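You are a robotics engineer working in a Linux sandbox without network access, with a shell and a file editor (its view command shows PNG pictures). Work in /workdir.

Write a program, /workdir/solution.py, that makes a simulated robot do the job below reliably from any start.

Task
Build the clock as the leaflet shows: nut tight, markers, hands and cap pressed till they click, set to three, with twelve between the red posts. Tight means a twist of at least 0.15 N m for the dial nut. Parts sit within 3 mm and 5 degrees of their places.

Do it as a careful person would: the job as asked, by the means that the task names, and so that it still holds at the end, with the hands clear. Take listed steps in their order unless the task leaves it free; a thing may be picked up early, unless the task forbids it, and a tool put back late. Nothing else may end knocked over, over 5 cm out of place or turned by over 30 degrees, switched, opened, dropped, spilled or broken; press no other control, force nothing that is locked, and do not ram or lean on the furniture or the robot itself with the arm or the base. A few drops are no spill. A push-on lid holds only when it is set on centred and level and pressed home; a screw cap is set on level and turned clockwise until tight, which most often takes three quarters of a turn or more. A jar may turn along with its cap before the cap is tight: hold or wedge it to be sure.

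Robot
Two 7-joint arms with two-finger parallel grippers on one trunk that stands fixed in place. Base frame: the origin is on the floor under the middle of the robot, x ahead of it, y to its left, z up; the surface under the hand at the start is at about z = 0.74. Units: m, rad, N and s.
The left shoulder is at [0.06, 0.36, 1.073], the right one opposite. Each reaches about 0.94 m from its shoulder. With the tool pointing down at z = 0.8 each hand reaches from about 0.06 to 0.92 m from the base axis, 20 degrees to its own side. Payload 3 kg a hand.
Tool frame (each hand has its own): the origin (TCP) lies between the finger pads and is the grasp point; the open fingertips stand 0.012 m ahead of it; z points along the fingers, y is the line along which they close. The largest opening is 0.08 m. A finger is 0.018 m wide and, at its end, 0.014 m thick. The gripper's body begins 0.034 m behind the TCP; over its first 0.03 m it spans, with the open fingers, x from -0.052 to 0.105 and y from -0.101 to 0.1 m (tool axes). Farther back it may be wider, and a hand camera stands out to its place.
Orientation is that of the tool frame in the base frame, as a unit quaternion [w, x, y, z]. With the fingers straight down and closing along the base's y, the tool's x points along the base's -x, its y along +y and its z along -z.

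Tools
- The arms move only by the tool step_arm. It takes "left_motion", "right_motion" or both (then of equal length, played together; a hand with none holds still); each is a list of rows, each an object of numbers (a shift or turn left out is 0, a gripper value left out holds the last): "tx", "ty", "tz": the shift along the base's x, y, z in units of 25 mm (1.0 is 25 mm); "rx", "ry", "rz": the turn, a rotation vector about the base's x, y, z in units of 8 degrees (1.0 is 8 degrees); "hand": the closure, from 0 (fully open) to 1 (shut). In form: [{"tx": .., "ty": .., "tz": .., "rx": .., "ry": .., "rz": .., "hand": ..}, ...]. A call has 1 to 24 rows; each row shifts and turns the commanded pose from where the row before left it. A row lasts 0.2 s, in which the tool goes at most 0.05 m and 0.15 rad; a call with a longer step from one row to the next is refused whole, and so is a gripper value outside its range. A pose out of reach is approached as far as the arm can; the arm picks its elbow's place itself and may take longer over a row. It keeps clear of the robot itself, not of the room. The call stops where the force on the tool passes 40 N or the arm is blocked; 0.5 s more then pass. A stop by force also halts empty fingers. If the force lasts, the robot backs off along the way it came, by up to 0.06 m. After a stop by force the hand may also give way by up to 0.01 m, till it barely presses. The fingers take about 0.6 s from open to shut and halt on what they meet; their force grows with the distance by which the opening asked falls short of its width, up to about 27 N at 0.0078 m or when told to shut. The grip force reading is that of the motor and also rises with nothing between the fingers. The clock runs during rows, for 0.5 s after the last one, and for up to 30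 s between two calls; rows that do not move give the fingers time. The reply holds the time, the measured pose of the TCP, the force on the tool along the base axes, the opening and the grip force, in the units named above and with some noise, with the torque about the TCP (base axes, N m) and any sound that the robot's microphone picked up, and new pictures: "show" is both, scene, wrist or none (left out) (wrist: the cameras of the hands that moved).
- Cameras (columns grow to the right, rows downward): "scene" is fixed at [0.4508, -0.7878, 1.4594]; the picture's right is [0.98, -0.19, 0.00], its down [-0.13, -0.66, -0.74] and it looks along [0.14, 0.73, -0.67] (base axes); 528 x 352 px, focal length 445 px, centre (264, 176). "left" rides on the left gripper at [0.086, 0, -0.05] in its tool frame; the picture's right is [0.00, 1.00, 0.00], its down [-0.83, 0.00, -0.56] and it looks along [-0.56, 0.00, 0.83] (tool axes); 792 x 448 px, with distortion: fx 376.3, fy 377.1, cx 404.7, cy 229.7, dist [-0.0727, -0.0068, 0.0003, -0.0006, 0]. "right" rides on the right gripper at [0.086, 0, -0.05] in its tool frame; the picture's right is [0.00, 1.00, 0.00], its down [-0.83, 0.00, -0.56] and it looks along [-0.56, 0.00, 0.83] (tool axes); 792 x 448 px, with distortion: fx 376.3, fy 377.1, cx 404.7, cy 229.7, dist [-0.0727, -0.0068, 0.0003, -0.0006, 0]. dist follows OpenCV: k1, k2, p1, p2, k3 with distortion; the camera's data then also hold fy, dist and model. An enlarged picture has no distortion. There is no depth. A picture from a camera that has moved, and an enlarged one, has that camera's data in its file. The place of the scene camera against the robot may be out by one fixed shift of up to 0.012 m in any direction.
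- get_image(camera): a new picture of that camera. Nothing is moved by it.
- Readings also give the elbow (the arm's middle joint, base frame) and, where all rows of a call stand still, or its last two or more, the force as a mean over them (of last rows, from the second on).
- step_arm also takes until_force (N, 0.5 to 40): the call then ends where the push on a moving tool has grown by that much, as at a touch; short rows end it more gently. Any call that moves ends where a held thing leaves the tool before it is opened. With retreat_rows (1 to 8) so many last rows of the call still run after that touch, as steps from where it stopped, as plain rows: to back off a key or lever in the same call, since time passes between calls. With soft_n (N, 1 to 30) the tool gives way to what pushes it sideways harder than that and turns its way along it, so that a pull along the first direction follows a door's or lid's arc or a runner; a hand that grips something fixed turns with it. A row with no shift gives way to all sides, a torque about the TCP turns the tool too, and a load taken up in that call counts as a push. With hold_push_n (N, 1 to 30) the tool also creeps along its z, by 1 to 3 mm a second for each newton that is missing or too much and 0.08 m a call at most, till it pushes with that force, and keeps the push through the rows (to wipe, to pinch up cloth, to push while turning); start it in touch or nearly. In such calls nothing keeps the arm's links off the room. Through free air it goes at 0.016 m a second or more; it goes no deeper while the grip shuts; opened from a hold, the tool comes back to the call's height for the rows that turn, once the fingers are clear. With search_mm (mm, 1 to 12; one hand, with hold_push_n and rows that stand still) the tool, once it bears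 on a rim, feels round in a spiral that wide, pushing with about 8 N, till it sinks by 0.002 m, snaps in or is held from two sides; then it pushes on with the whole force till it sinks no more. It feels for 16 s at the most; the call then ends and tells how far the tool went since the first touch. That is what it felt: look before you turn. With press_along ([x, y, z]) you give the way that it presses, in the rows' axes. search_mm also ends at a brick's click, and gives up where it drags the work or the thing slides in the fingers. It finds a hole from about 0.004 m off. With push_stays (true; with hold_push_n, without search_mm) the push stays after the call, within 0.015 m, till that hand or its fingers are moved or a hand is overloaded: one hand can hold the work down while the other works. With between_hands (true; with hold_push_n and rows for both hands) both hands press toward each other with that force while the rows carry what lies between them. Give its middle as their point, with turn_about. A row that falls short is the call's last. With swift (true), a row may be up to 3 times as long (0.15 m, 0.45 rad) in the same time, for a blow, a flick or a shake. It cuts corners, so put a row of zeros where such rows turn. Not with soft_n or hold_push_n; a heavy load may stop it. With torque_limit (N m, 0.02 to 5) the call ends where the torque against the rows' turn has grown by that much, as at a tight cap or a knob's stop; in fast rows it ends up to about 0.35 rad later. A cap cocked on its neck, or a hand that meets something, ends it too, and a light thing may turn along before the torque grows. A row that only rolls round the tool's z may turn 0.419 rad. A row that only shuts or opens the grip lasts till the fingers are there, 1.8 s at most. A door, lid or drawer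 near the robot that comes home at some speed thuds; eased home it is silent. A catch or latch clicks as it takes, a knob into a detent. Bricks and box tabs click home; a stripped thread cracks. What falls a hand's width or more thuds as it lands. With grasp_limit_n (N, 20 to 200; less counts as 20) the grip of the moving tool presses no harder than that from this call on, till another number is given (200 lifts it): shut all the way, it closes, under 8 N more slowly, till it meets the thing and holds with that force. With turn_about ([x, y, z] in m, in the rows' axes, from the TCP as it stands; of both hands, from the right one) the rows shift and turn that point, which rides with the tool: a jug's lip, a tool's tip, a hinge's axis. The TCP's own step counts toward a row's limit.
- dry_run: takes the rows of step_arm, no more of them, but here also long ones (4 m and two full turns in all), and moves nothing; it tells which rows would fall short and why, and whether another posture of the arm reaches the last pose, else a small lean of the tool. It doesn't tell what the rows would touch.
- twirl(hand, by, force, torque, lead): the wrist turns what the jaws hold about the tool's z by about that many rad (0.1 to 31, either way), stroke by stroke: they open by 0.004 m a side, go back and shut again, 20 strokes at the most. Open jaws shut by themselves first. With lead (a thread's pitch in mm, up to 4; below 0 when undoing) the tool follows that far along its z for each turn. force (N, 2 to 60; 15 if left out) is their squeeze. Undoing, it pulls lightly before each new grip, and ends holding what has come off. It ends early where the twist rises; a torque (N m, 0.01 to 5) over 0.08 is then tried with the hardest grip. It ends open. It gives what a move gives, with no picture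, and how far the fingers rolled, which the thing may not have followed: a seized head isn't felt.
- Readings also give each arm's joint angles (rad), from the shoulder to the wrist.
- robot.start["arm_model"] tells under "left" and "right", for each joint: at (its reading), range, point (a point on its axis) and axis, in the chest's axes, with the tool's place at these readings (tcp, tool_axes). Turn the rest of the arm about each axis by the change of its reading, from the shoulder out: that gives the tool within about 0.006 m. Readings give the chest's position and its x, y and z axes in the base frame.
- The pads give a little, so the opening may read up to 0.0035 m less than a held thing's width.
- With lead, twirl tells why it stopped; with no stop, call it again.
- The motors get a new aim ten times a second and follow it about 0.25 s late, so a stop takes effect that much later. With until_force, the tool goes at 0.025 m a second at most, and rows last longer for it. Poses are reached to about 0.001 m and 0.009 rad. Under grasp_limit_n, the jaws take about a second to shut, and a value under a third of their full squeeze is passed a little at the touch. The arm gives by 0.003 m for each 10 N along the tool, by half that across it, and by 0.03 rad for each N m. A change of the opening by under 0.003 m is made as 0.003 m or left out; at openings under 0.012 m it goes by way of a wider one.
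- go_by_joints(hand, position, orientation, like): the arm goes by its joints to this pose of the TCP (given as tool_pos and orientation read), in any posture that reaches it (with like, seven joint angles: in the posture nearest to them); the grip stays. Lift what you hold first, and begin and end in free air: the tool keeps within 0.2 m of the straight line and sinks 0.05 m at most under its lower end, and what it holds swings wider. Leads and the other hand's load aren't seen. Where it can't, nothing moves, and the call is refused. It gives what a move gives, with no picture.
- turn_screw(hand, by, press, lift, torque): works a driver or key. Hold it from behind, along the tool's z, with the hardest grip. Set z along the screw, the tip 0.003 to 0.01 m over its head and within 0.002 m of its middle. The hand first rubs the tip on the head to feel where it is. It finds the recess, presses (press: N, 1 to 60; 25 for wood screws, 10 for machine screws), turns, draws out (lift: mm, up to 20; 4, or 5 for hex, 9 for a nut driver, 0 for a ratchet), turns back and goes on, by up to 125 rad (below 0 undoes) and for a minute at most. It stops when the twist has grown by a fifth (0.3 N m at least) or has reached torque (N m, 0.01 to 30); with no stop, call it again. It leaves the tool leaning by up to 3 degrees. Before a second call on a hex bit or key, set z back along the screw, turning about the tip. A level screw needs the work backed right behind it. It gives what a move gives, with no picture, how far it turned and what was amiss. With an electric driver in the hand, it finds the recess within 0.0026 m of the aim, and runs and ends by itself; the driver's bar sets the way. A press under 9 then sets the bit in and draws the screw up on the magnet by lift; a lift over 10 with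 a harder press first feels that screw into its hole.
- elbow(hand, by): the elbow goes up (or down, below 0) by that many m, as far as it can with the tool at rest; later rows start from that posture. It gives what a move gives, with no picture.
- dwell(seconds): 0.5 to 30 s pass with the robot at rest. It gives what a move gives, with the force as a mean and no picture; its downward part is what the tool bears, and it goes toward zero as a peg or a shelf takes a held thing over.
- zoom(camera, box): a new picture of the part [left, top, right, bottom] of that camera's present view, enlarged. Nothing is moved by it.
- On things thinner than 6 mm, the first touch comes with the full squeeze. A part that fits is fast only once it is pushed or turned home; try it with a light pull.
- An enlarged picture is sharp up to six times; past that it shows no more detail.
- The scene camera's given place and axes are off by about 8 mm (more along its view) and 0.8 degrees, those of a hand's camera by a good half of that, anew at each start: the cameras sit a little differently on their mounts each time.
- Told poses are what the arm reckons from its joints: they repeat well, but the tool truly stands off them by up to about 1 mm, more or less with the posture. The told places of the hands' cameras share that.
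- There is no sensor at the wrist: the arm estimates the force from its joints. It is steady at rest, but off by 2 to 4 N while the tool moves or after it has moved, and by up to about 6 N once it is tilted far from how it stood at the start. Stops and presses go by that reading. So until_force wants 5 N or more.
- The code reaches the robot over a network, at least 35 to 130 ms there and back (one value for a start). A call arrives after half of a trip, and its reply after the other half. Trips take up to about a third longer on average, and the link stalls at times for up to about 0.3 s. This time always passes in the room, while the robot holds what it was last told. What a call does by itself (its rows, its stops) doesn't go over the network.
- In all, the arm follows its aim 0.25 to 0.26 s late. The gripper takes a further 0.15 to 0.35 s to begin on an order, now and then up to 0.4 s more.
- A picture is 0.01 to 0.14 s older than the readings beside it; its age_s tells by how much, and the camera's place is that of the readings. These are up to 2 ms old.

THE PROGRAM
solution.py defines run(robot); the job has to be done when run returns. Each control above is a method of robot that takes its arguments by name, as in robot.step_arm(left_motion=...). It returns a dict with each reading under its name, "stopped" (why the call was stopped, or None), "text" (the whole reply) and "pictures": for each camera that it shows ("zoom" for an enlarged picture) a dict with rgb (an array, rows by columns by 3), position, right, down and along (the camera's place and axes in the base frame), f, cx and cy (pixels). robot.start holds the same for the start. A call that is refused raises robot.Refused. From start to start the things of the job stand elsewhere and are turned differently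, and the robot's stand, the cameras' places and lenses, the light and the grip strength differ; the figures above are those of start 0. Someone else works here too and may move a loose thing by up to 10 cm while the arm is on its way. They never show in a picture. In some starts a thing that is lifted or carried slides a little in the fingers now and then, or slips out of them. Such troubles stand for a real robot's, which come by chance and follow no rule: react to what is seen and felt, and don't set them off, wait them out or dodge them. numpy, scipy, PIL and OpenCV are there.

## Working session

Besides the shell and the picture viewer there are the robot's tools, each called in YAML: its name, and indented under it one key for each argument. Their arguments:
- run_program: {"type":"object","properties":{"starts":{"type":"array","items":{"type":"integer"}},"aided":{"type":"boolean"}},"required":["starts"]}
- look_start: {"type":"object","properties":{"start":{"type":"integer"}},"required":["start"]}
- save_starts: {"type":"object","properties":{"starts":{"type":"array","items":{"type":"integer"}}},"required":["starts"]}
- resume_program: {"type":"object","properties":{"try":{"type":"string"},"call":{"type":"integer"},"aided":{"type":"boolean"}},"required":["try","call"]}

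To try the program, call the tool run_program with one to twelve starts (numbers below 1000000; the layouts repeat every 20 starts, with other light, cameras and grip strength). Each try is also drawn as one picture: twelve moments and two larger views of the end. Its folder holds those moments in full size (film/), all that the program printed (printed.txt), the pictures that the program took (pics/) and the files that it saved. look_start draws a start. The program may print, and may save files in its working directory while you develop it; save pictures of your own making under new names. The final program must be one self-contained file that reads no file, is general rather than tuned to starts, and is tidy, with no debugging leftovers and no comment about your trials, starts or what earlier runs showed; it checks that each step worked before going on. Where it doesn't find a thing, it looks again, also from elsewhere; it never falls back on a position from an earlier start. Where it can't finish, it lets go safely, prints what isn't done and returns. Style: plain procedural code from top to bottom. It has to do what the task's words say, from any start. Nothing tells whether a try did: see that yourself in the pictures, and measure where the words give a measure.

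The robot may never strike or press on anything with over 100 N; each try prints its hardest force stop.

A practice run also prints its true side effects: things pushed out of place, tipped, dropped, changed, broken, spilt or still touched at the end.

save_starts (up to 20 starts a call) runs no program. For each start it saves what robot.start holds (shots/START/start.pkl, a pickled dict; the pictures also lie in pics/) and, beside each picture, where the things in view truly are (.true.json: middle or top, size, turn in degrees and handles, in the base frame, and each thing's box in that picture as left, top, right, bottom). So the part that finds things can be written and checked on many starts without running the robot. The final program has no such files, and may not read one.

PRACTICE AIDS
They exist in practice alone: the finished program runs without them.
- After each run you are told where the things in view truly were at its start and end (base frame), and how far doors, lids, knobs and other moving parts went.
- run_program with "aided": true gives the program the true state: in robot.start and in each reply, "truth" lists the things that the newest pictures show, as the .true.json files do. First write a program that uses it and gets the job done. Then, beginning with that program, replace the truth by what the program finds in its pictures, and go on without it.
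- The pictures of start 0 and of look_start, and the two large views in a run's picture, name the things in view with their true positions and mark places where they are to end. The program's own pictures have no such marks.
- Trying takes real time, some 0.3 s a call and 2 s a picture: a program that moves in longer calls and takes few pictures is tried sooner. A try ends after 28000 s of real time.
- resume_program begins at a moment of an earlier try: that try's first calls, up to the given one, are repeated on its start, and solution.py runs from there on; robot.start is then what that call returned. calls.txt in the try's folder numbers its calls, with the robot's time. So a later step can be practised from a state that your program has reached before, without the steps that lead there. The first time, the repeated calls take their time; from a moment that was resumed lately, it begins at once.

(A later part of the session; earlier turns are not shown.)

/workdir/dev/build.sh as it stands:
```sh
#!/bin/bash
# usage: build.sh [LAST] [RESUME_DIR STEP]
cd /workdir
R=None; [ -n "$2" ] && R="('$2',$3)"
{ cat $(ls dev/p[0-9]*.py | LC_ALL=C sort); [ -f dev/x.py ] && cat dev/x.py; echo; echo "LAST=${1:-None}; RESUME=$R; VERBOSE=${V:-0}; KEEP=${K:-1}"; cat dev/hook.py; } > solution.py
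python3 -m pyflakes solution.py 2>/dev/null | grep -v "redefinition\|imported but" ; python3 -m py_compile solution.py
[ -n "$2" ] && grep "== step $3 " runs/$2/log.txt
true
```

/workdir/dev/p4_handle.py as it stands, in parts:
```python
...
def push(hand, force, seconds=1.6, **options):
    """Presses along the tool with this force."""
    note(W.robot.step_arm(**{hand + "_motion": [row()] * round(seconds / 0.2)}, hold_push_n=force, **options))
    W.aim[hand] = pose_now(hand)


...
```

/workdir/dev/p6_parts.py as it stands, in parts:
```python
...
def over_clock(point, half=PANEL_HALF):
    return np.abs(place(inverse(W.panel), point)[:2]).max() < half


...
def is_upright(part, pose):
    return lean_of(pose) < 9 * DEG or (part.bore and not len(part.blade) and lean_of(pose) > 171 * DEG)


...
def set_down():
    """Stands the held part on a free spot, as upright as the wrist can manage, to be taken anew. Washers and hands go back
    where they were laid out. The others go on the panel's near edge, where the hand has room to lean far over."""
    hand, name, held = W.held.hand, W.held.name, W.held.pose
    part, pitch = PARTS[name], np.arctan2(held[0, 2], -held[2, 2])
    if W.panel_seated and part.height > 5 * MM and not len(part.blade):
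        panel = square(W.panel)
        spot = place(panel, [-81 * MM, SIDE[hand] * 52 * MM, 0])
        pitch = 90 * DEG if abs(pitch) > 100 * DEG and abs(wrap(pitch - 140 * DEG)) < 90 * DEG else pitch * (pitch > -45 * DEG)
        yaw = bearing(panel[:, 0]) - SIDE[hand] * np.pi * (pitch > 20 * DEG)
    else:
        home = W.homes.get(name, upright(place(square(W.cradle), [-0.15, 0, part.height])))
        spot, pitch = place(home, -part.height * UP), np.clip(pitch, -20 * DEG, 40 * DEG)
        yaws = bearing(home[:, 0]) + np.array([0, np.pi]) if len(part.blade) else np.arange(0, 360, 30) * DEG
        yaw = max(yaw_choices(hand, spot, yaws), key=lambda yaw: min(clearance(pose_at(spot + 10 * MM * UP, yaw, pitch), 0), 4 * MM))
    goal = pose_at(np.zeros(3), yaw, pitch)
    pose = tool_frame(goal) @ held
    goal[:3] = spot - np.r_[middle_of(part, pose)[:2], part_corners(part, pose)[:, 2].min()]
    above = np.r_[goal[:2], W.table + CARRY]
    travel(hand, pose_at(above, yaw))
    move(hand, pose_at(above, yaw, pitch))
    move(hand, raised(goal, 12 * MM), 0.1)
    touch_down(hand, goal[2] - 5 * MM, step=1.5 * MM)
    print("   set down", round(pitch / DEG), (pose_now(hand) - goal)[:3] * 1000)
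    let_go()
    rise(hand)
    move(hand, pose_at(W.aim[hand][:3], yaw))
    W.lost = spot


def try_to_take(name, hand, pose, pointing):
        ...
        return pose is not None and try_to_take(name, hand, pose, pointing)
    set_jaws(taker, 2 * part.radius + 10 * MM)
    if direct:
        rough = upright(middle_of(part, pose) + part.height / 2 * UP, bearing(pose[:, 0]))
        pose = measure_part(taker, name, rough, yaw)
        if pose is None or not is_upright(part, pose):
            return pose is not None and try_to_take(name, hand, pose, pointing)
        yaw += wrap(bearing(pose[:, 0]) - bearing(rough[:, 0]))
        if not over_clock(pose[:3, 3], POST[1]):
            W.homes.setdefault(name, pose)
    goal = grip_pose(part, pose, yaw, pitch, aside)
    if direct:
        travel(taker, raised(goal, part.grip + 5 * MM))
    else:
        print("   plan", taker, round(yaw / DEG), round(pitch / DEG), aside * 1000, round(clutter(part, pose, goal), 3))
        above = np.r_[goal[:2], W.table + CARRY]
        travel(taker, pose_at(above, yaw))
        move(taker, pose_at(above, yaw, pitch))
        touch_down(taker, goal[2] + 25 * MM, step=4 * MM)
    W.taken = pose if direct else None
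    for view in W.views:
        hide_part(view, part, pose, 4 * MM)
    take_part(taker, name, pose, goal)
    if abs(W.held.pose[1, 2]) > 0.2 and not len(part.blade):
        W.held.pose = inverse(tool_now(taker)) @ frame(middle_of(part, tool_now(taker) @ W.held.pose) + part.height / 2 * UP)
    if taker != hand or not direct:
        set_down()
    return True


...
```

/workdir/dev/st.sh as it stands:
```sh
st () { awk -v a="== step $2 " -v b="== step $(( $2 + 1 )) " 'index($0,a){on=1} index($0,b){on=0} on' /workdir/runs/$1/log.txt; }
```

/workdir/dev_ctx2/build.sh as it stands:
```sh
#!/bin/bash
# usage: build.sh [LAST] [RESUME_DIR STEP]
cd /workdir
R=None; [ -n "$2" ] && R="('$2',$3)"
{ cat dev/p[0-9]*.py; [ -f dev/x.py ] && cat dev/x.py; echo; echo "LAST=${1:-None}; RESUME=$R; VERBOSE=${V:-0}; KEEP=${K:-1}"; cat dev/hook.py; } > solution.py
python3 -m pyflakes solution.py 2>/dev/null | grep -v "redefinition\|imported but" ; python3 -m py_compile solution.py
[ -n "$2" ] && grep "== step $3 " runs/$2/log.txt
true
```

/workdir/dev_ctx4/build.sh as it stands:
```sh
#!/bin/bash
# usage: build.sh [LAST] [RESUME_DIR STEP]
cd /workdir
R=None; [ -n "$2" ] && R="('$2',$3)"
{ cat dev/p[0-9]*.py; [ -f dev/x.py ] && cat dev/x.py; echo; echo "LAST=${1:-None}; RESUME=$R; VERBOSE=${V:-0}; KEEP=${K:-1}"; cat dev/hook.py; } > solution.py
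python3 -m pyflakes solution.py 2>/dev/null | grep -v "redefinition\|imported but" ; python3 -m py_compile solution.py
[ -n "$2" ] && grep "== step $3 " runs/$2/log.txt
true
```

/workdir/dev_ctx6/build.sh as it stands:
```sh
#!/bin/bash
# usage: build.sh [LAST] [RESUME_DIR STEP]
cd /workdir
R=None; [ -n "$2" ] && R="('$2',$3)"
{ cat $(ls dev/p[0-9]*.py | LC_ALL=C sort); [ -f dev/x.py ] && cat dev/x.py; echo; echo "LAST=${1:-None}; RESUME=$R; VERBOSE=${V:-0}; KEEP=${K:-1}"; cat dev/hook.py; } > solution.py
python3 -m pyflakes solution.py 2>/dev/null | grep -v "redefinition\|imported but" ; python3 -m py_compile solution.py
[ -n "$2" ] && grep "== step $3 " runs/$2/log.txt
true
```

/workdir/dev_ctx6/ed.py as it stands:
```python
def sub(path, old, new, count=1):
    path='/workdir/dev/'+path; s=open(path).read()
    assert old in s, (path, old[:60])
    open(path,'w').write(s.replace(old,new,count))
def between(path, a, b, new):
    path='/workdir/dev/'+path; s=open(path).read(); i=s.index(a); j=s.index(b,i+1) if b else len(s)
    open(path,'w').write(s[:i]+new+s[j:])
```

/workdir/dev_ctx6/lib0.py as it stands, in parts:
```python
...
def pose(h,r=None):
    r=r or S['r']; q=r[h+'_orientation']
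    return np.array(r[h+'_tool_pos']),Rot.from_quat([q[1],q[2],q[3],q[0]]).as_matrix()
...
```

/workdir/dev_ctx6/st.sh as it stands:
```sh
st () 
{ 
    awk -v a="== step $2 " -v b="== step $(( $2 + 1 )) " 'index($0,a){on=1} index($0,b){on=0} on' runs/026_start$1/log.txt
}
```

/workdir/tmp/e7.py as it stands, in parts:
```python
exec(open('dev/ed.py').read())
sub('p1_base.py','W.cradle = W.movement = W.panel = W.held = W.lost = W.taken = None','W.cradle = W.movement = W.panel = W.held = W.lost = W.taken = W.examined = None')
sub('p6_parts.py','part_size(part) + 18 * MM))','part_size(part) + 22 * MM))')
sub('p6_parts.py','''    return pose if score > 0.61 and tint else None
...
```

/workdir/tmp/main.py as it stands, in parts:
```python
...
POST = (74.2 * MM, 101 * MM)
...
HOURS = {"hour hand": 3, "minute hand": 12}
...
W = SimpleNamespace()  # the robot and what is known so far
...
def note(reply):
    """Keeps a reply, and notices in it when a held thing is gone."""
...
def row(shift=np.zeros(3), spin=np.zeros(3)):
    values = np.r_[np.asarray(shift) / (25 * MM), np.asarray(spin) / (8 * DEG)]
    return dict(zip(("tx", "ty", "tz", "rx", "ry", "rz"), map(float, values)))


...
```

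```bash
cd /workdir; . dev/st.sh; st 038_start59 19 | cut -c1-230 | head -130
```

```text
== step 19 hour hand call 677 real 0 elbow y 0.00
  #678 t942 step_arm 2  l [451.  -46.3 880.2] F[ 0.  1. -1.] w20.2 
  #679 t945 step_arm 13  l [ 500.7  350.5 1200.6] F[ 0.  1. -2.] w20.2 
  #680 t946 step_arm 1  l [ 500.9  350.3 1200.4] F[-0.  1. -2.] w20.2 
  #681 t947 go_by_joints 0 [ 0.02 -0.38  0.    2.14  0.    1.38  0.02] l [ 500.   349.4 1199.7] F[-0.  0.  0.] w20.2 
  #682 t948 step_arm 1  l [ 500.1  349.5 1199.4] F[0. 0. 0.] w20.2 
  #683 t950 step_arm 6  r [ 509.6 -301.6 1080.8] F[-1.  2. -1.] w79.7 
  #689 t955 step_arm 3  r [ 420.1 -329.7 1020. ] F[-1.  3. -0.] w79.7 
  #695 t960 step_arm 5  r [ 357.  -403.7  880. ] F[-2.  2. -0.] w79.7 
  #696 t961 step_arm 1  r [ 357.7 -405.   867. ] F[-1.  2. -0.] w79.7 
  #699 t963 step_arm 1  r [ 357.3 -404.8  879.8] F[ 0.  3. -1.] w79.7 
  #700 t964 step_arm 2  r [ 356.4 -398.9  879.9] F[-0.  2.  1.] w79.7 
  #701 t966 go_by_joints 0 [-0.29 -0.29  0.27  2.96 -0.28  0.61 -0.85] r [ 356.3 -399.4  879.7] F[-1.  2. -0.] w79.7 
  #702 t967 step_arm 1  r [ 354.9 -400.   867.6] F[-0.  2.  1.] w79.7 
   stray hour hand [ 352.14 -403.19  752.15] [ 352.83 -403.29  753.27] 1 121 0.85 True
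  #705 t976 step_arm 1{'hand': 0.7}  r [ 355.7 -399.9  867.4] F[-0.  1.  1.] w24.3 
   plan right 85 30 0.0 0.017
  #706 t977 step_arm 1  r [ 355.5 -400.   880.2] F[-0.  1. -0.] w24.3 
  #707 t979 step_arm 5  r [ 352.4 -403.9  879.4] F[ 0.  2. -1.] w24.3 
  #708 t980 step_arm 2  r [ 352.3 -404.2  959.7] F[0. 2. 0.] w24.3 
  #709 t981 go_by_joints 0 [-0.19 -0.65  0.04  2.99  0.04  0.8  -1.66] r [ 352.5 -404.6  959.8] F[-1.  1.  0.] w24.3 
  #710 t982 step_arm 2  r [ 352.7 -404.5  880.6] F[1. 2. 0.] w24.3 
  #711 t984 step_arm 4  r [ 352.3 -405.1  879.9] F[1. 2. 1.] w24.3 
  #712 t989 step_arm 23 {'until_force': 6.0} r [ 352.2 -404.   790.4] F[0. 1. 0.] w24.3 
  #713 t992 step_arm 13 {'until_force': 6.0} r [ 352.9 -404.6  765.6] F[-0.  1.  1.] w24.3 
  #714 t993 step_arm 1{'hand': 1.0}  r [ 352.9 -404.5  765.6] F[-0.  2.  1.] w12.8 
   grip [-5.16 -0.06  6.63] 85 False
  #715 t994 step_arm 3  r [ 351.7 -404.2  774.8] F[ 0.  2. -0.] w12.8 
  #716 t996 step_arm 3  r [ 352.6 -404.5  880. ] F[ 0.  1. -0.] w12.8 
  #717 t999 step_arm 16  r [ 337.5 -108.3  880.3] F[-1.  1. -1.] w12.8 
  #718 t1000 step_arm 2  r [ 338.3 -108.8  960. ] F[ 0.  2. -1.] w12.8 
  #719 t1003 go_by_joints 0 [ 0.83 -0.35 -0.11  2.76 -0.05  0.73 -2.37] r [ 338.1 -109.3  960.2] F[ 1.  2. -0.] w12.8 
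  #720 t1004 step_arm 2  r [ 337.3 -109.6  880.2] F[-0.  1.  0.] w12.8 
  #721 t1005 step_arm 4  r [ 338.4 -108.8  879.9] F[ 2.  2. -2.] w12.8 
  #722 t1007 step_arm 6  r [ 338.1 -109.4  767.6] F[ 2.  2. -1.] w12.8 
  #723 t1009 step_arm 12 {'until_force': 6.0} r [ 338.8 -109.   756.5] F[ 2.  1. -0.] w12.8 stopped in row 10 (right hand): the force on the tool changed by as much as was asked; the commanded pose now lies on the row's line, as f
   set down 31 [0.55 0.06 0.51]
  #724 t1010 step_arm 1{'hand': 0.715}  r [ 338.8 -109.   756.4] F[2. 1. 0.] w22.8 
  #725 t1011 step_arm 2  r [ 337.8 -108.9  786.1] F[ 2.  1. -0.] w22.8 
  #726 t1012 step_arm 3  r [ 338.4 -109.4  880. ] F[ 1.  1. -1.] w22.8 
  #727 t1014 step_arm 4  r [ 338.2 -109.4  880. ] F[ 0.  2. -1.] w22.8 
  #728 t1015 step_arm 3  r [ 341.5 -110.2  952.6] F[-1.  3. -1.] w22.8 
  #729 t1020 go_by_joints 0 [ 0.76 -0.16 -0.13  2.55  0.24  1.07  0.49] r [ 340.9 -110.4  952.5] F[-1.  2. -1.] w22.8 
  #735 t1024 step_arm 3  r [ 337.2 -113.7  880.4] F[-1.  3.  0.] w22.8 
  #736 t1027 go_by_joints 0 [ 1.12 -0.14 -0.44  2.82  0.48  0.45  1.3 ] r [ 337.6 -113.8  880.2] F[-0.  2. -1.] w22.8 
  #737 t1027 step_arm 1  r [ 337.5 -114.   872.3] F[-1.  2. -0.] w22.8 
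  #740 t1029 step_arm 1  r [ 337.6 -114.2  879.6] F[-2.  2. -1.] w22.8 
  #741 t1030 step_arm 3  r [ 341.7 -108.3  880.6] F[-1.  2. -1.] w22.8 
  #742 t1031 step_arm 2  r [ 341.5 -107.4  960.4] F[1. 2. 1.] w22.8 
  #743 t1034 go_by_joints 0 [ 0.73 -0.2  -0.02  2.57  0.05  1.03  0.16] r [ 341.2 -107.9  960.2] F[-1.  3. -1.] w22.8 
  #744 t1035 step_arm 2  r [ 341.  -108.4  880.5] F[-1.  2. -0.] w22.8 
  #745 t1036 step_arm 1  r [ 341.  -108.   872.3] F[-1.  2. -1.] w22.8 
   stray hour hand [ 336.5  -109.    756.89] [ 337.9  -109.18  744.87] 1 -172 0.87 True
  #748 t1044 step_arm 1{'hand': 0.7}  r [ 341.  -107.9  872.3] F[-1.  2. -0.] w22.8 
   plan right 180 30 0.0 0.041
  #749 t1045 step_arm 1  r [ 341.  -107.8  880. ] F[-1.  2. -0.] w22.8 
  #750 t1046 step_arm 2  r [ 339.  -109.2  879.4] F[ 0.  1. -1.] w22.8 
  #751 t1050 go_by_joints 0 [ 0.79 -0.12 -0.06  2.81 -0.02  0.45 -2.38] r [ 338.8 -109.   879.8] F[0. 2. 1.] w22.8 
  #752 t1052 step_arm 4  r [ 338.8 -109.1  880.4] F[ 2.  2. -1.] w22.8 
  #753 t1057 step_arm 24 {'until_force': 6.0} r [ 339.3 -109.1  786.5] F[ 1.  1. -0.] w22.8 
  #754 t1058 step_arm 1 {'until_force': 6.0} r [ 339.3 -109.   782.2] F[2. 2. 0.] w22.8 
  #755 t1061 step_arm 13 {'until_force': 6.0} r [ 338.9 -109.5  758.1] F[ 0.  2. -1.] w22.8 
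  #756 t1062 step_arm 1{'hand': 1.0}  r [ 339.  -109.5  758. ] F[ 1.  2. -1.] w12.8 
   grip [-5.44 -0.01  7.41] 180 False
  #757 t1063 step_arm 3  r [ 338.7 -109.3  767.8] F[ 1.  2. -1.] w12.8 
  #758 t1064 step_arm 3  r [ 339.2 -109.7  881.1] F[ 1.  2. -2.] w12.8 
  #759 t1066 step_arm 4  r [ 337.4 -108.1  878.9] F[-1.  2. -0.] w12.8 
  #760 t1067 step_arm 4  r [ 338.4 -108.6  879.1] F[ 1.  1. -1.] w12.8 
  #761 t1069 step_arm 6  r [ 337.8 -108.6  768.7] F[ 3.  3. -1.] w12.8 
  #762 t1072 step_arm 12 {'until_force': 6.0} r [ 338.1 -108.7  758.3] F[2. 3. 0.] w12.8 stopped in row 10 (right hand): the force on the tool changed by as much as was asked; the commanded pose now lies on the row's line, as far 
   set down 31 [-0.04  0.36  1.58]
  #763 t1072 step_arm 1{'hand': 0.715}  r [ 338.2 -108.7  758.3] F[ 1.  3. -0.] w22.8 
  #764 t1073 step_arm 2  r [ 337.6 -109.   787.7] F[ 1.  2. -2.] w22.8 
  #765 t1074 step_arm 3  r [ 338.4 -109.2  880.3] F[ 1.  2. -1.] w22.8 
  #766 t1076 step_arm 4  r [ 337.5 -108.4  879.6] F[-0.  1. -0.] w22.8 
  #767 t1077 step_arm 3  r [ 340.9 -110.   952.5] F[-2.  2. -1.] w22.8 
  #768 t1082 go_by_joints 0 [ 0.79 -0.16 -0.15  2.55  0.23  1.08  0.5 ] r [ 340.6 -110.4  952.5] F[-0.  3.  1.] w22.8 
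  #774 t1087 step_arm 3  r [ 336.3 -113.7  880.1] F[-1.  3. -0.] w22.8 
  #775 t1089 go_by_joints 0 [ 1.13 -0.14 -0.45  2.82  0.47  0.45  1.31] r [ 336.3 -112.9  880.1] F[-2.  3. -0.] w22.8 
  #776 t1090 step_arm 1  r [ 336.7 -113.4  872.7] F[-1.  2. -1.] w22.8 
  #779 t1091 step_arm 1  r [ 336.5 -113.3  879.3] F[-1.  3. -0.] w22.8 
  #780 t1093 step_arm 3  r [ 340.2 -107.3  880.3] F[-0.  1.  0.] w22.8 
  #781 t1094 step_arm 2  r [ 340.2 -107.4  960.8] F[-1.  2. -0.] w22.8 
  #782 t1096 go_by_joints 0 [ 0.73 -0.2  -0.02  2.57  0.05  1.03  0.15] r [ 340.1 -107.6  959.6] F[-2.  1.  0.] w22.8 
  #783 t1098 step_arm 2  r [ 340.3 -107.6  880.5] F[ 1.  2. -2.] w22.8 
  #784 t1098 step_arm 1  r [ 340.2 -107.2  872.4] F[1. 1. 1.] w22.8 
   stray hour hand [ 335.5  -108.5   756.89] [ 337.51 -108.49  745.21] 1 -169 0.87 True
  #787 t1106 step_arm 1{'hand': 0.7}  r [ 340.3 -107.2  872.6] F[1. 1. 1.] w22.8 
   plan right 180 30 0.0 0.029
  #788 t1107 step_arm 1  r [ 340.1 -107.5  880.4] F[-1.  3.  0.] w22.8 
  #789 t1108 step_arm 2  r [ 339.3 -108.2  879.3] F[-2.  3. -1.] w22.8 
  #790 t1112 go_by_joints 0 [ 0.74 -0.12 -0.    2.81  0.01  0.45 -2.41] r [ 338.4 -108.2  879.7] F[0. 1. 0.] w22.8 
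  #791 t1114 step_arm 4  r [ 338.5 -108.5  879.9] F[ 0.  2. -1.] w22.8 
  #792 t1119 step_arm 24 {'until_force': 6.0} r [ 338.8 -108.   786.5] F[ 1.  2. -1.] w22.8 
  #793 t1120 step_arm 1 {'until_force': 6.0} r [ 338.9 -108.1  782.6] F[ 1.  2. -0.] w22.8 
  #794 t1123 step_arm 13 {'until_force': 6.0} r [ 338.9 -108.4  757.7] F[1. 3. 1.] w22.8 
  #795 t1124 step_arm 1{'hand': 1.0}  r [ 338.9 -108.4  757.8] F[1. 2. 1.] w12.8 
   grip [-5.42 -0.01  6.79] 180 False
  #796 t1125 step_arm 3  r [ 338.7 -108.5  767.9] F[ 2.  2. -2.] w12.8 
  #797 t1126 step_arm 3  r [ 338.9 -108.7  881. ] F[ 2.  1. -2.] w12.8 
  #798 t1128 step_arm 4  r [ 338.1 -108.7  879.4] F[0. 1. 0.] w12.8 
  #799 t1129 step_arm 4  r [ 337.8 -109.   879.4] F[ 2.  2. -1.] w12.8 
  #800 t1131 step_arm 6  r [ 338.1 -108.5  767.4] F[ 1.  2. -0.] w12.8 
  #801 t1133 step_arm 12 {'until_force': 6.0} r [ 338.  -108.9  757.9] F[ 1.  2. -1.] w12.8 stopped in row 9 (right hand): the force on the tool changed by as much as was asked; the commanded pose now lies on the row's line, as fa
   set down 31 [-0.42  0.16  1.71]
  #802 t1135 step_arm 1{'hand': 0.715}  r [ 338.  -108.9  757.9] F[ 2.  2. -1.] w22.8 
  #803 t1136 step_arm 2  r [ 337.6 -109.   787.5] F[ 2.  2. -1.] w22.8 
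  #804 t1137 step_arm 3  r [ 338.  -109.1  879.8] F[ 1.  2. -0.] w22.8 
  #805 t1138 step_arm 4  r [ 337.7 -108.7  880.1] F[-1.  2.  0.] w22.8 
  #806 t1139 step_arm 3  r [ 340.9 -110.2  952.1] F[-0.  3. -1.] w22.8 
  #807 t1144 go_by_joints 0 [ 0.79 -0.16 -0.16  2.55  0.23  1.07  0.5 ] r [ 340.7 -110.8  952.2] F[-1.  2.  0.] w22.8 
  #813 t1148 step_arm 3  r [ 336.5 -112.9  880.1] F[-1.  2. -1.] w22.8 
  #814 t1151 go_by_joints 0 [ 1.12 -0.14 -0.44  2.83  0.47  0.45  1.31] r [ 336.4 -113.2  880.2] F[-0.  2. -1.] w22.8 
  #815 t1151 step_arm 1  r [ 336.4 -113.2  872.4] F[-1.  3. -0.] w22.8 
  #818 t1153 step_arm 1  r [ 336.3 -113.5  879.8] F[0. 2. 0.] w22.8 
  #819 t1154 step_arm 3  r [ 340.6 -108.2  879.6] F[-1.  2. -0.] w22.8 
  #820 t1155 step_arm 2  r [ 340.7 -107.8  959.8] F[-1.  2. -1.] w22.8 
  #821 t1158 go_by_joints 0 [ 0.73 -0.2  -0.02  2.57  0.06  1.03  0.15] r [ 340.2 -107.4  960. ] F[-0.  3.  0.] w22.8 
  #822 t1159 step_arm 2  r [ 340.2 -107.5  879.8] F[-0.  1.  0.] w22.8 
  #823 t1160 step_arm 1  r [ 340.2 -107.5  872.7] F[-1.  2.  0.] w22.8 
   stray hour hand [ 335.5  -108.5   756.89] [ 337.18 -108.77  744.33] 1 -125 0.86 True
  #826 t1168 step_arm 1{'hand': 0.7}  r [ 340.2 -107.5  872.7] F[-1.  2.  0.] w22.8 
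   plan right 180 30 0.0 0.027
  #827 t1169 step_arm 1  r [ 340.  -107.8  880.2] F[-0.  1. -0.] w22.8 
  #828 t1170 step_arm 2  r [ 338.7 -108.5  879.9] F[-0.  3. -2.] w22.8 
  #829 t1174 go_by_joints 0 [ 0.71 -0.12  0.02  2.81  0.01  0.45 -2.41] r [ 338.6 -109.   879.6] F[ 1.  1. -0.] w22.8 
  #830 t1176 step_arm 4  r [ 338.8 -108.4  880. ] F[ 1.  2. -1.] w22.8 
  #831 t1181 step_arm 24 {'until_force': 6.0} r [ 338.6 -108.5  783.9] F[1. 2. 0.] w22.8 
  #832 t1182 step_arm 1 {'until_force': 6.0} r [ 338.6 -108.6  780.5] F[ 1.  2. -1.] w22.8 
  #833 t1185 step_arm 13 {'until_force': 6.0} r [ 338.4 -108.5  755.9] F[ 2.  3. -1.] w22.8 
```

```bash
cd /workdir; . dev/st.sh; st 038_start59 19 | grep -n -B6 -A3 -E "passed|40 N|blocked" | cut -c1-330 | head -90
```

```text
260-   grip [-4.81 -0.01  5.78] 180 False
261-  #981 t1406 step_arm 3  r [ 339.4 -109.   765. ] F[ 2.  1. -0.] w12.9 
262-  #982 t1407 step_arm 3  r [ 339.8 -108.6  879.8] F[ 1.  2. -2.] w12.9 
263-  #983 t1408 step_arm 4  r [ 338.1 -110.1  879.7] F[ 0.  3. -1.] w12.9 
264-  #984 t1410 step_arm 4  r [ 339.3 -109.4  879.7] F[ 1.  3. -1.] w12.9 
265-  #985 t1412 step_arm 6  r [ 338.8 -108.9  767.3] F[ 2.  2. -1.] w12.9 
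266:  #986 t1414 step_arm 12 {'until_force': 6.0} r [ 338.9 -109.6  755. ] F[ 2.  3. -1.] w12.9  stopped in row 11 (right hand): the force on the tool passed its limit at 40 N (the readings are from after the stop); the commanded pose is now the measured one
267-   set down 31 [ 0.08 -0.37 -0.4 ]
268-  #987 t1415 step_arm 1{'hand': 0.71375}  r [ 338.8 -109.6  755.1] F[ 2.  3. -0.] w23.0 
269-  #988 t1416 step_arm 2  r [ 339.3 -109.   785.5] F[ 2.  2. -1.] w23.0 
--
356-   grip [-4.63 -0.04  5.68] 180 False
357-  #1092 t1584 step_arm 3  r [ 338.2 -109.2  765.2] F[ 3.  3. -2.] w12.9 
358-  #1093 t1585 step_arm 3  r [ 338.7 -109.3  879.8] F[ 1.  2. -0.] w12.9 
359-  #1094 t1587 step_arm 4  r [ 338.3 -108.9  879.9] F[-0.  2.  0.] w12.9 
360-  #1095 t1588 step_arm 4  r [ 338.  -108.8  879. ] F[ 1.  2. -0.] w12.9 
361-  #1096 t1590 step_arm 6  r [ 338.  -108.9  767.7] F[ 2.  3. -1.] w12.9 
362:  #1097 t1592 step_arm 12 {'until_force': 6.0} r [ 338.2 -109.1  755.1] F[2. 2. 0.] w12.9  stopped in row 11 (right hand): the force on the tool passed its limit at 40 N (the readings are from after the stop); the commanded pose is now the measured one
363-   set down 30 [-0.56  0.13 -0.17]
364-  #1098 t1594 step_arm 1{'hand': 0.71375}  r [ 338.2 -109.   755.1] F[2. 2. 0.] w23.0 
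365-  #1099 t1594 step_arm 2  r [ 338.2 -108.8  785.2] F[ 1.  3. -0.] w23.0 
--
447-   grip [-4.63  0.02  5.06] 180 False
448-  #1196 t1740 step_arm 3  r [ 339.  -110.6  765.4] F[ 2.  3. -0.] w12.9 
449-  #1197 t1741 step_arm 3  r [ 339.7 -109.9  879.5] F[ 1.  2. -2.] w12.9 
450-  #1198 t1742 step_arm 4  r [ 337.7 -109.8  879.2] F[-0.  3. -1.] w12.9 
451-  #1199 t1743 step_arm 4  r [ 339.4 -110.4  879.7] F[ 2.  4. -1.] w12.9 
452-  #1200 t1745 step_arm 6  r [ 338.8 -109.6  766.1] F[ 2.  4. -0.] w12.9 
453:  #1201 t1748 step_arm 12 {'until_force': 6.0} r [ 338.9 -110.6  755.1] F[ 1.  3. -0.] w12.9  stopped in row 10 (right hand): the force on the tool passed its limit at 40 N (the readings are from after the stop); the commanded pose is now the measured one
454-   set down 31 [-0.11 -0.97  0.49]
455-  #1202 t1749 step_arm 1{'hand': 0.71375}  r [ 337.5 -110.   755.2] F[ 0.  3. -0.] w23.0 
456-  #1203 t1750 step_arm 2  r [ 338.  -109.9  784.9] F[ 1.  3. -1.] w23.0 
--
787-   grip [-4.45 -0.05  5.68] 180 False
788-  #1587 t2339 step_arm 3  r [ 338.9 -110.8  764.9] F[ 2.  2. -1.] w12.9 
789-  #1588 t2340 step_arm 3  r [ 339.1 -110.4  879.6] F[ 3.  2. -2.] w12.9 
790-  #1589 t2341 step_arm 4  r [ 338.2 -108.9  879.9] F[0. 3. 1.] w12.9 
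791-  #1590 t2343 step_arm 4  r [ 337.9 -109.   880.3] F[ 2.  2. -0.] w12.9 
792-  #1591 t2344 step_arm 6  r [ 337.9 -109.3  766.8] F[ 2.  3. -1.] w12.9 
793:  #1592 t2347 step_arm 12 {'until_force': 6.0} r [ 337.4 -109.5  755.2] F[ 1.  1. -1.] w12.9  stopped in row 10 (right hand): the force on the tool passed its limit at 40 N (the readings are from after the stop); the commanded pose is now the measured one
794-   set down 31 [-1.11 -0.1  -0.06]
795-  #1593 t2348 step_arm 1{'hand': 0.71375}  r [ 337.4 -109.4  755.2] F[ 1.  2. -1.] w23.0 
796-  #1594 t2349 step_arm 2  r [ 337.4 -109.8  784.8] F[ 2.  2. -3.] w23.0 
```

View /workdir/shots/19/pics/000_scene.png

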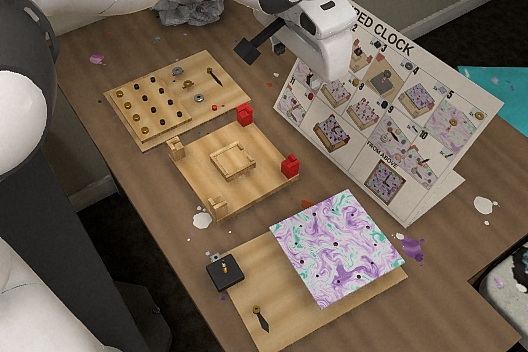

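```bash
cd /workdir; cat > /tmp/e.py <<'E'
exec(open('dev/ed.py').read())
sub('p6_parts.py','''        if not over_clock(pose[:3, 3], POST[1]):
            W.homes.setdefault(name, pose)
''','''    if is_upright(part, pose) and not over_clock(pose[:3, 3], POST[1]):
        W.homes.setdefault(name, pose)
''')
sub('p6_parts.py','if taker != hand or not direct:','if taker != hand or not (direct or name in HOURS and is_upright(part, pose)):')
sub('p6_parts.py','[-0.15, 0, part.height]','[-0.17, 0, part.height]')
sub('p4_handle.py','''    """Presses along the tool with this force."""
    note(W.robot.step_arm(**{hand + "_motion": [row()] * round(seconds / 0.2)}, hold_push_n=force, **options))''','''    """Presses straight down with this force."""
    rows = {hand + "_motion": [row()] * round(seconds / 0.2)}
    note(W.robot.step_arm(**rows, hold_push_n=force, press_along=[0, 0, -1], **options))''')
E
python3 /tmp/e.py; dev/build.sh 23 037_start59 19
```

```text
== step 19 hour hand call 677 real 598 elbow y 0.31
```

resume_program:
  try: "037_start59"
  call: 677

```text
start 59: the program ran to its end; ended at 1106 s after 123 calls; force stops 0; side effects: none; picture: runs/039_start59/film.png
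truly, at the start (base frame, m): clock cradle middle [0.49, -0.11, 0.772], turned -90.0 degrees; clock movement middle [0.345, -0.303, 0.779], turned -4.0 degrees; rubber washer middle [0.533, 0.217, 0.758], turned -91.0 degrees; poured panel middle [0.535, -0.396, 0.792], turned -96.0 degrees; brass washer middle [0.532, 0.163, 0.757], turned -91.0 degrees; dial nut middle [0.532, 0.108, 0.753], turned -91.0 degrees; large marker middle [0.378, 0.219, 0.761], turned -91.0 degrees; small marker middle [0.422, 0.218, 0.761], turned -91.0 degrees; small marker middle [0.422, 0.172, 0.761], turned -91.0 degrees; large marker middle [0.378, 0.173, 0.761], turned -91.0 degrees; small marker middle [0.421, 0.126, 0.761], turned -91.0 degrees; small marker middle [0.42, 0.08, 0.761], turned -91.0 degrees; large marker middle [0.377, 0.127, 0.761], turned -91.0 degrees; small marker middle [0.466, 0.218, 0.761], turned -91.0 degrees; small marker middle [0.466, 0.172, 0.761], turned -91.0 degrees; large marker middle [0.376, 0.081, 0.761], turned -91.0 degrees
truly, at the end (base frame, m): clock cradle middle [0.488, -0.11, 0.772], turned -90.0 degrees; clock movement middle [0.497, -0.11, 0.804], turned -91.0 degrees; poured panel middle [0.487, -0.109, 0.797], turned -90.0 degrees; brass washer middle [0.488, -0.109, 0.801], turned -98.0 degrees; dial nut middle [0.488, -0.11, 0.807], turned -129.0 degrees; large marker middle [0.56, -0.11, 0.802], turned -91.0 degrees; small marker middle [0.424, -0.073, 0.802], turned -91.0 degrees; small marker middle [0.524, -0.046, 0.802], turned -91.0 degrees; large marker middle [0.488, -0.036, 0.802], turned -91.0 degrees; small marker middle [0.451, -0.046, 0.802], turned -91.0 degrees; small marker middle [0.451, -0.173, 0.802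], turned -46.0 degrees; large marker middle [0.414, -0.109, 0.802], turned -91.0 degrees; small marker middle [0.551, -0.073, 0.802], turned -91.0 degrees; small marker middle [0.524, -0.173, 0.802], turned -91.0 degrees; large marker middle [0.487, -0.182, 0.802], turned -77.0 degrees; small marker middle [0.424, -0.146, 0.802], turned -91.0 degrees
```

```bash
cd /workdir; . dev/st.sh; for s in 19 20 21 22; do st 039_start59 $s | grep -vE "step_arm [0-9]+  |go_by|'hand'" | cut -c1-190; done; dev/build.sh; df -h /workdir | tail -1; du -sh runs
```

```text
== step 19 hour hand call 677 real 0 elbow y 0.00
   stray hour hand [ 352.49 -403.33  752.14] [ 352.76 -403.34  753.32] 1 111 0.85 True
   plan right 85 30 0.0 0.012
  #712 t989 step_arm 23 {'until_force': 6.0} r [ 353.1 -404.5  790.2] F[0. 2. 0.] w24.3 
  #713 t992 step_arm 13 {'until_force': 6.0} r [ 353.1 -404.1  765.2] F[1. 1. 0.] w24.3 
   grip [-4.56 -0.04  6.58] 85 False
   swing refused right [ 0.48 -0.1   0.96  0.69 -0.36  0.41] [-1.67 -0.48  2.15  1.94  0.26  1.48 -1.84]
   dial [ 0.27 -0.08  0.77] 0.98
   held -0.21 [-4.69  0.12  6.59] -0.3 0.85
   held -0.27 [-4.72  0.09  6.62] -0.8 0.85
   shaft [ 0.64 -0.83  0.  ] 0.19 0.12
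  #730 t1013 step_arm 17 {'until_force': 6.0} r [ 487.6 -109.8  830.4] F[0. 1. 1.] w12.8 stopped in row 17 (right hand): the force on the tool changed by as much as was asked; the commanded 
   down [0.07 0.47 0.64]
  #731 t1016 step_arm 8 {'hold_push_n': 20, 'press_along': [0, 0, -1]} r [ 487.9 -110.   829. ] F[-4. -2. 18.] w12.8 heard: snap
   pushed 1
== step 20 minute hand call 734 real 53 elbow y 0.41
   part minute hand [602.22 177.28 756.63] 0.85 True
   part minute hand [602.4  178.45 755.8 ] 0.86 True
  #749 t1042 step_arm 6 {'until_force': 6.0} l [602.4 177.5 762.1] F[0. 1. 0.] w24.1 
   grip [ 0.14 -0.01  5.26] 89 False
   dial [ 0.08  0.57 -0.74] 0.94
   held -0.68 [-0.26 -0.    5.29] -0.2 0.87
   held -0.66 [-0.25 -0.03  5.29] -0.2 0.89
   shaft [ 0.55 -0.38 -0.36] 0.96 0.67
  #763 t1062 step_arm 12 {'until_force': 6.0} l [ 487.8 -109.5  835.4] F[0. 0. 0.] w12.9 stopped in row 12 (left hand): the force on the tool changed by as much as was asked; the commanded p
   down [-0.62 -0.   -0.14]
  #764 t1065 step_arm 8 {'hold_push_n': 20, 'press_along': [0, 0, -1]} l [ 487.6 -109.8  834.1] F[-6.  5. 20.] w12.9 heard: snap
   pushed 1
== step 21 cap call 767 real 84 elbow y 0.36
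   part cap [546.39  58.89 755.45] 0.94 True
   part cap [546.23  58.2  755.81] 0.95 True
  #778 t1083 step_arm 7 {'until_force': 6.0} l [545.7  59.4 761.6] F[ 0. -0.  0.] w23.0 
   grip [ 0.12 -0.01  4.41] -75 False
   dial [-0.44  0.4  -0.08] 0.95
   held -0.24 [-0.03 -0.02  4.44] 0.0 0.92
   held -0.21 [-0.01  0.01  4.43] 0.0 0.88
   shaft [ 0.24 -0.61 -0.78] 0.92 0.73
  #791 t1096 step_arm 6 {'until_force': 6.0} l [ 487.7 -110.4  843.5] F[0. 0. 1.] w10.5 stopped in row 6 (left hand): the force on the tool changed by as much as was asked; the commanded pos
   down [-0.26 -0.73 -0.19]
  #792 t1098 step_arm 8 {'hold_push_n': 20, 'press_along': [0, 0, -1]} l [ 488.1 -110.1  842.4] F[-6.  7. 18.] w10.5 heard: snap
   pushed 1
== step 22 last look at the clock call 795 real 109 elbow y 0.28
   dial [-0.67 -0.03  0.1 ] 0.97
   final large marker 0.8
   final small marker 0.97
   final small marker 0.95
   final large marker 0.82
   final small marker 0.9
   final small marker 0.94
   final large marker 0.96
   final small marker 0.96
   final small marker 0.94
   final large marker 0.93
   final small marker 0.97
   final small marker 0.97
   final cap 0.84
The hour hand is 0.3 degrees off 3. 1.0
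The minute hand is 0.3 degrees off 12. 1.0
/dev/vda        252G   18G   64G  22% /
17G	runs
```

```bash
cd /workdir; . dev/st.sh; st 039_start59 19 | tail -32 | cut -c1-250;  st 039_start59 20 | head -8 | cut -c1-200
```

```text
  #705 t976 step_arm 1{'hand': 0.7}  r [ 356.3 -399.9  867.9] F[-0.  2.  0.] w24.3 
   plan right 85 30 0.0 0.012
  #706 t976 step_arm 1  r [ 356.4 -399.6  879.3] F[-1.  2. -1.] w24.3 
  #707 t978 step_arm 5  r [ 352.1 -404.4  880.3] F[ 1.  4. -0.] w24.3 
  #708 t979 step_arm 2  r [ 352.2 -404.9  959.9] F[ 0.  2. -1.] w24.3 
  #709 t981 go_by_joints 0 [-0.18 -0.65  0.04  2.99  0.03  0.8  -1.64] r [ 353.2 -404.2  959.2] F[ 0.  2. -1.] w24.3 
  #710 t982 step_arm 2  r [ 352.8 -404.2  879.7] F[-1.  2. -0.] w24.3 
  #711 t984 step_arm 4  r [ 353.2 -404.1  880.1] F[0. 3. 1.] w24.3 
  #712 t989 step_arm 23 {'until_force': 6.0} r [ 353.1 -404.5  790.2] F[0. 2. 0.] w24.3 
  #713 t992 step_arm 13 {'until_force': 6.0} r [ 353.1 -404.1  765.2] F[1. 1. 0.] w24.3 
  #714 t993 step_arm 1{'hand': 1.0}  r [ 353.2 -404.1  765.3] F[1. 1. 0.] w12.8 
   grip [-4.56 -0.04  6.58] 85 False
  #715 t994 step_arm 3  r [ 353.2 -404.7  775.3] F[-0.  1.  0.] w12.8 
  #716 t995 step_arm 3  r [ 353.  -404.6  879.4] F[-1.  2.  0.] w12.8 
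  #717 t998 step_arm 9  r [477.8 -99.4 881.4] F[-0.  2. -1.] w12.8 
  #718 t999 step_arm 2  r [477.7 -98.8 961.1] F[-1.  2.  0.] w12.8 
   swing refused right [ 0.48 -0.1   0.96  0.69 -0.36  0.41] [-1.67 -0.48  2.15  1.94  0.26  1.48 -1.84]
  #720 t1001 step_arm 11  r [478.3 -99.5 960.4] F[-1.  3.  0.] w12.8 
  #721 t1002 step_arm 3  r [477.9 -99.7 879.6] F[-1.  3.  1.] w12.8 
  #722 t1003 step_arm 1  r [478.3 -99.5 862.4] F[0. 3. 0.] w12.8 
   dial [ 0.27 -0.08  0.77] 0.98
   held -0.21 [-4.69  0.12  6.59] -0.3 0.85
  #726 t1007 step_arm 10  r [ 474.5 -108.7  862.1] F[ 1.  1. -1.] w12.8 
   held -0.27 [-4.72  0.09  6.62] -0.8 0.85
   shaft [ 0.64 -0.83  0.  ] 0.19 0.12
  #729 t1009 step_arm 2  r [ 486.9 -110.2  852.3] F[0. 2. 0.] w12.8 
  #730 t1013 step_arm 17 {'until_force': 6.0} r [ 487.6 -109.8  830.4] F[0. 1. 1.] w12.8 stopped in row 17 (right hand): the force on the tool changed by as much as was asked; the commanded pose now lies on the row's line, as far along as the tool go
   down [0.07 0.47 0.64]
  #731 t1016 step_arm 8 {'hold_push_n': 20, 'press_along': [0, 0, -1]} r [ 487.9 -110.   829. ] F[-4. -2. 18.] w12.8 heard: snap
   pushed 1
  #732 t1017 step_arm 1{'hand': 0.715}  r [ 487.8 -110.   829. ] F[0. 1. 0.] w22.8 
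  #733 t1018 step_arm 2  r [ 487.5 -110.2  852. ] F[ 1.  1. -0.] w22.8 
== step 20 minute hand call 734 real 53 elbow y 0.41
  #735 t1022 step_arm 1{'hand': 0.7}  l [ 500.1  349.8 1199.9] F[0. 1. 0.] w24.1 
  #736 t1022 step_arm 1  r [ 487.3 -110.7  880.1] F[1. 1. 0.] w22.8 
  #737 t1026 step_arm 16  r [ 358.3 -439.9 1050.7] F[-2.  2. -1.] w22.8 
  #738 t1027 step_arm 1  r [ 358.6 -439.7 1050.4] F[-2.  2. -0.] w22.8 
  #739 t1029 go_by_joints 0 [-0.08 -0.76 -0.17  2.8  -0.13  1.1  -0.15] r [ 360.6 -440.  1049.7] F[-0.  2.  1.] w22.8 
  #740 t1030 step_arm 1  r [ 360.7 -439.8 1049.8] F[-0.  2.  1.] w22.8 
  #741 t1032 step_arm 10  l [602.6 176.7 879.7] F[-1.  1.  0.] w24.1 
```

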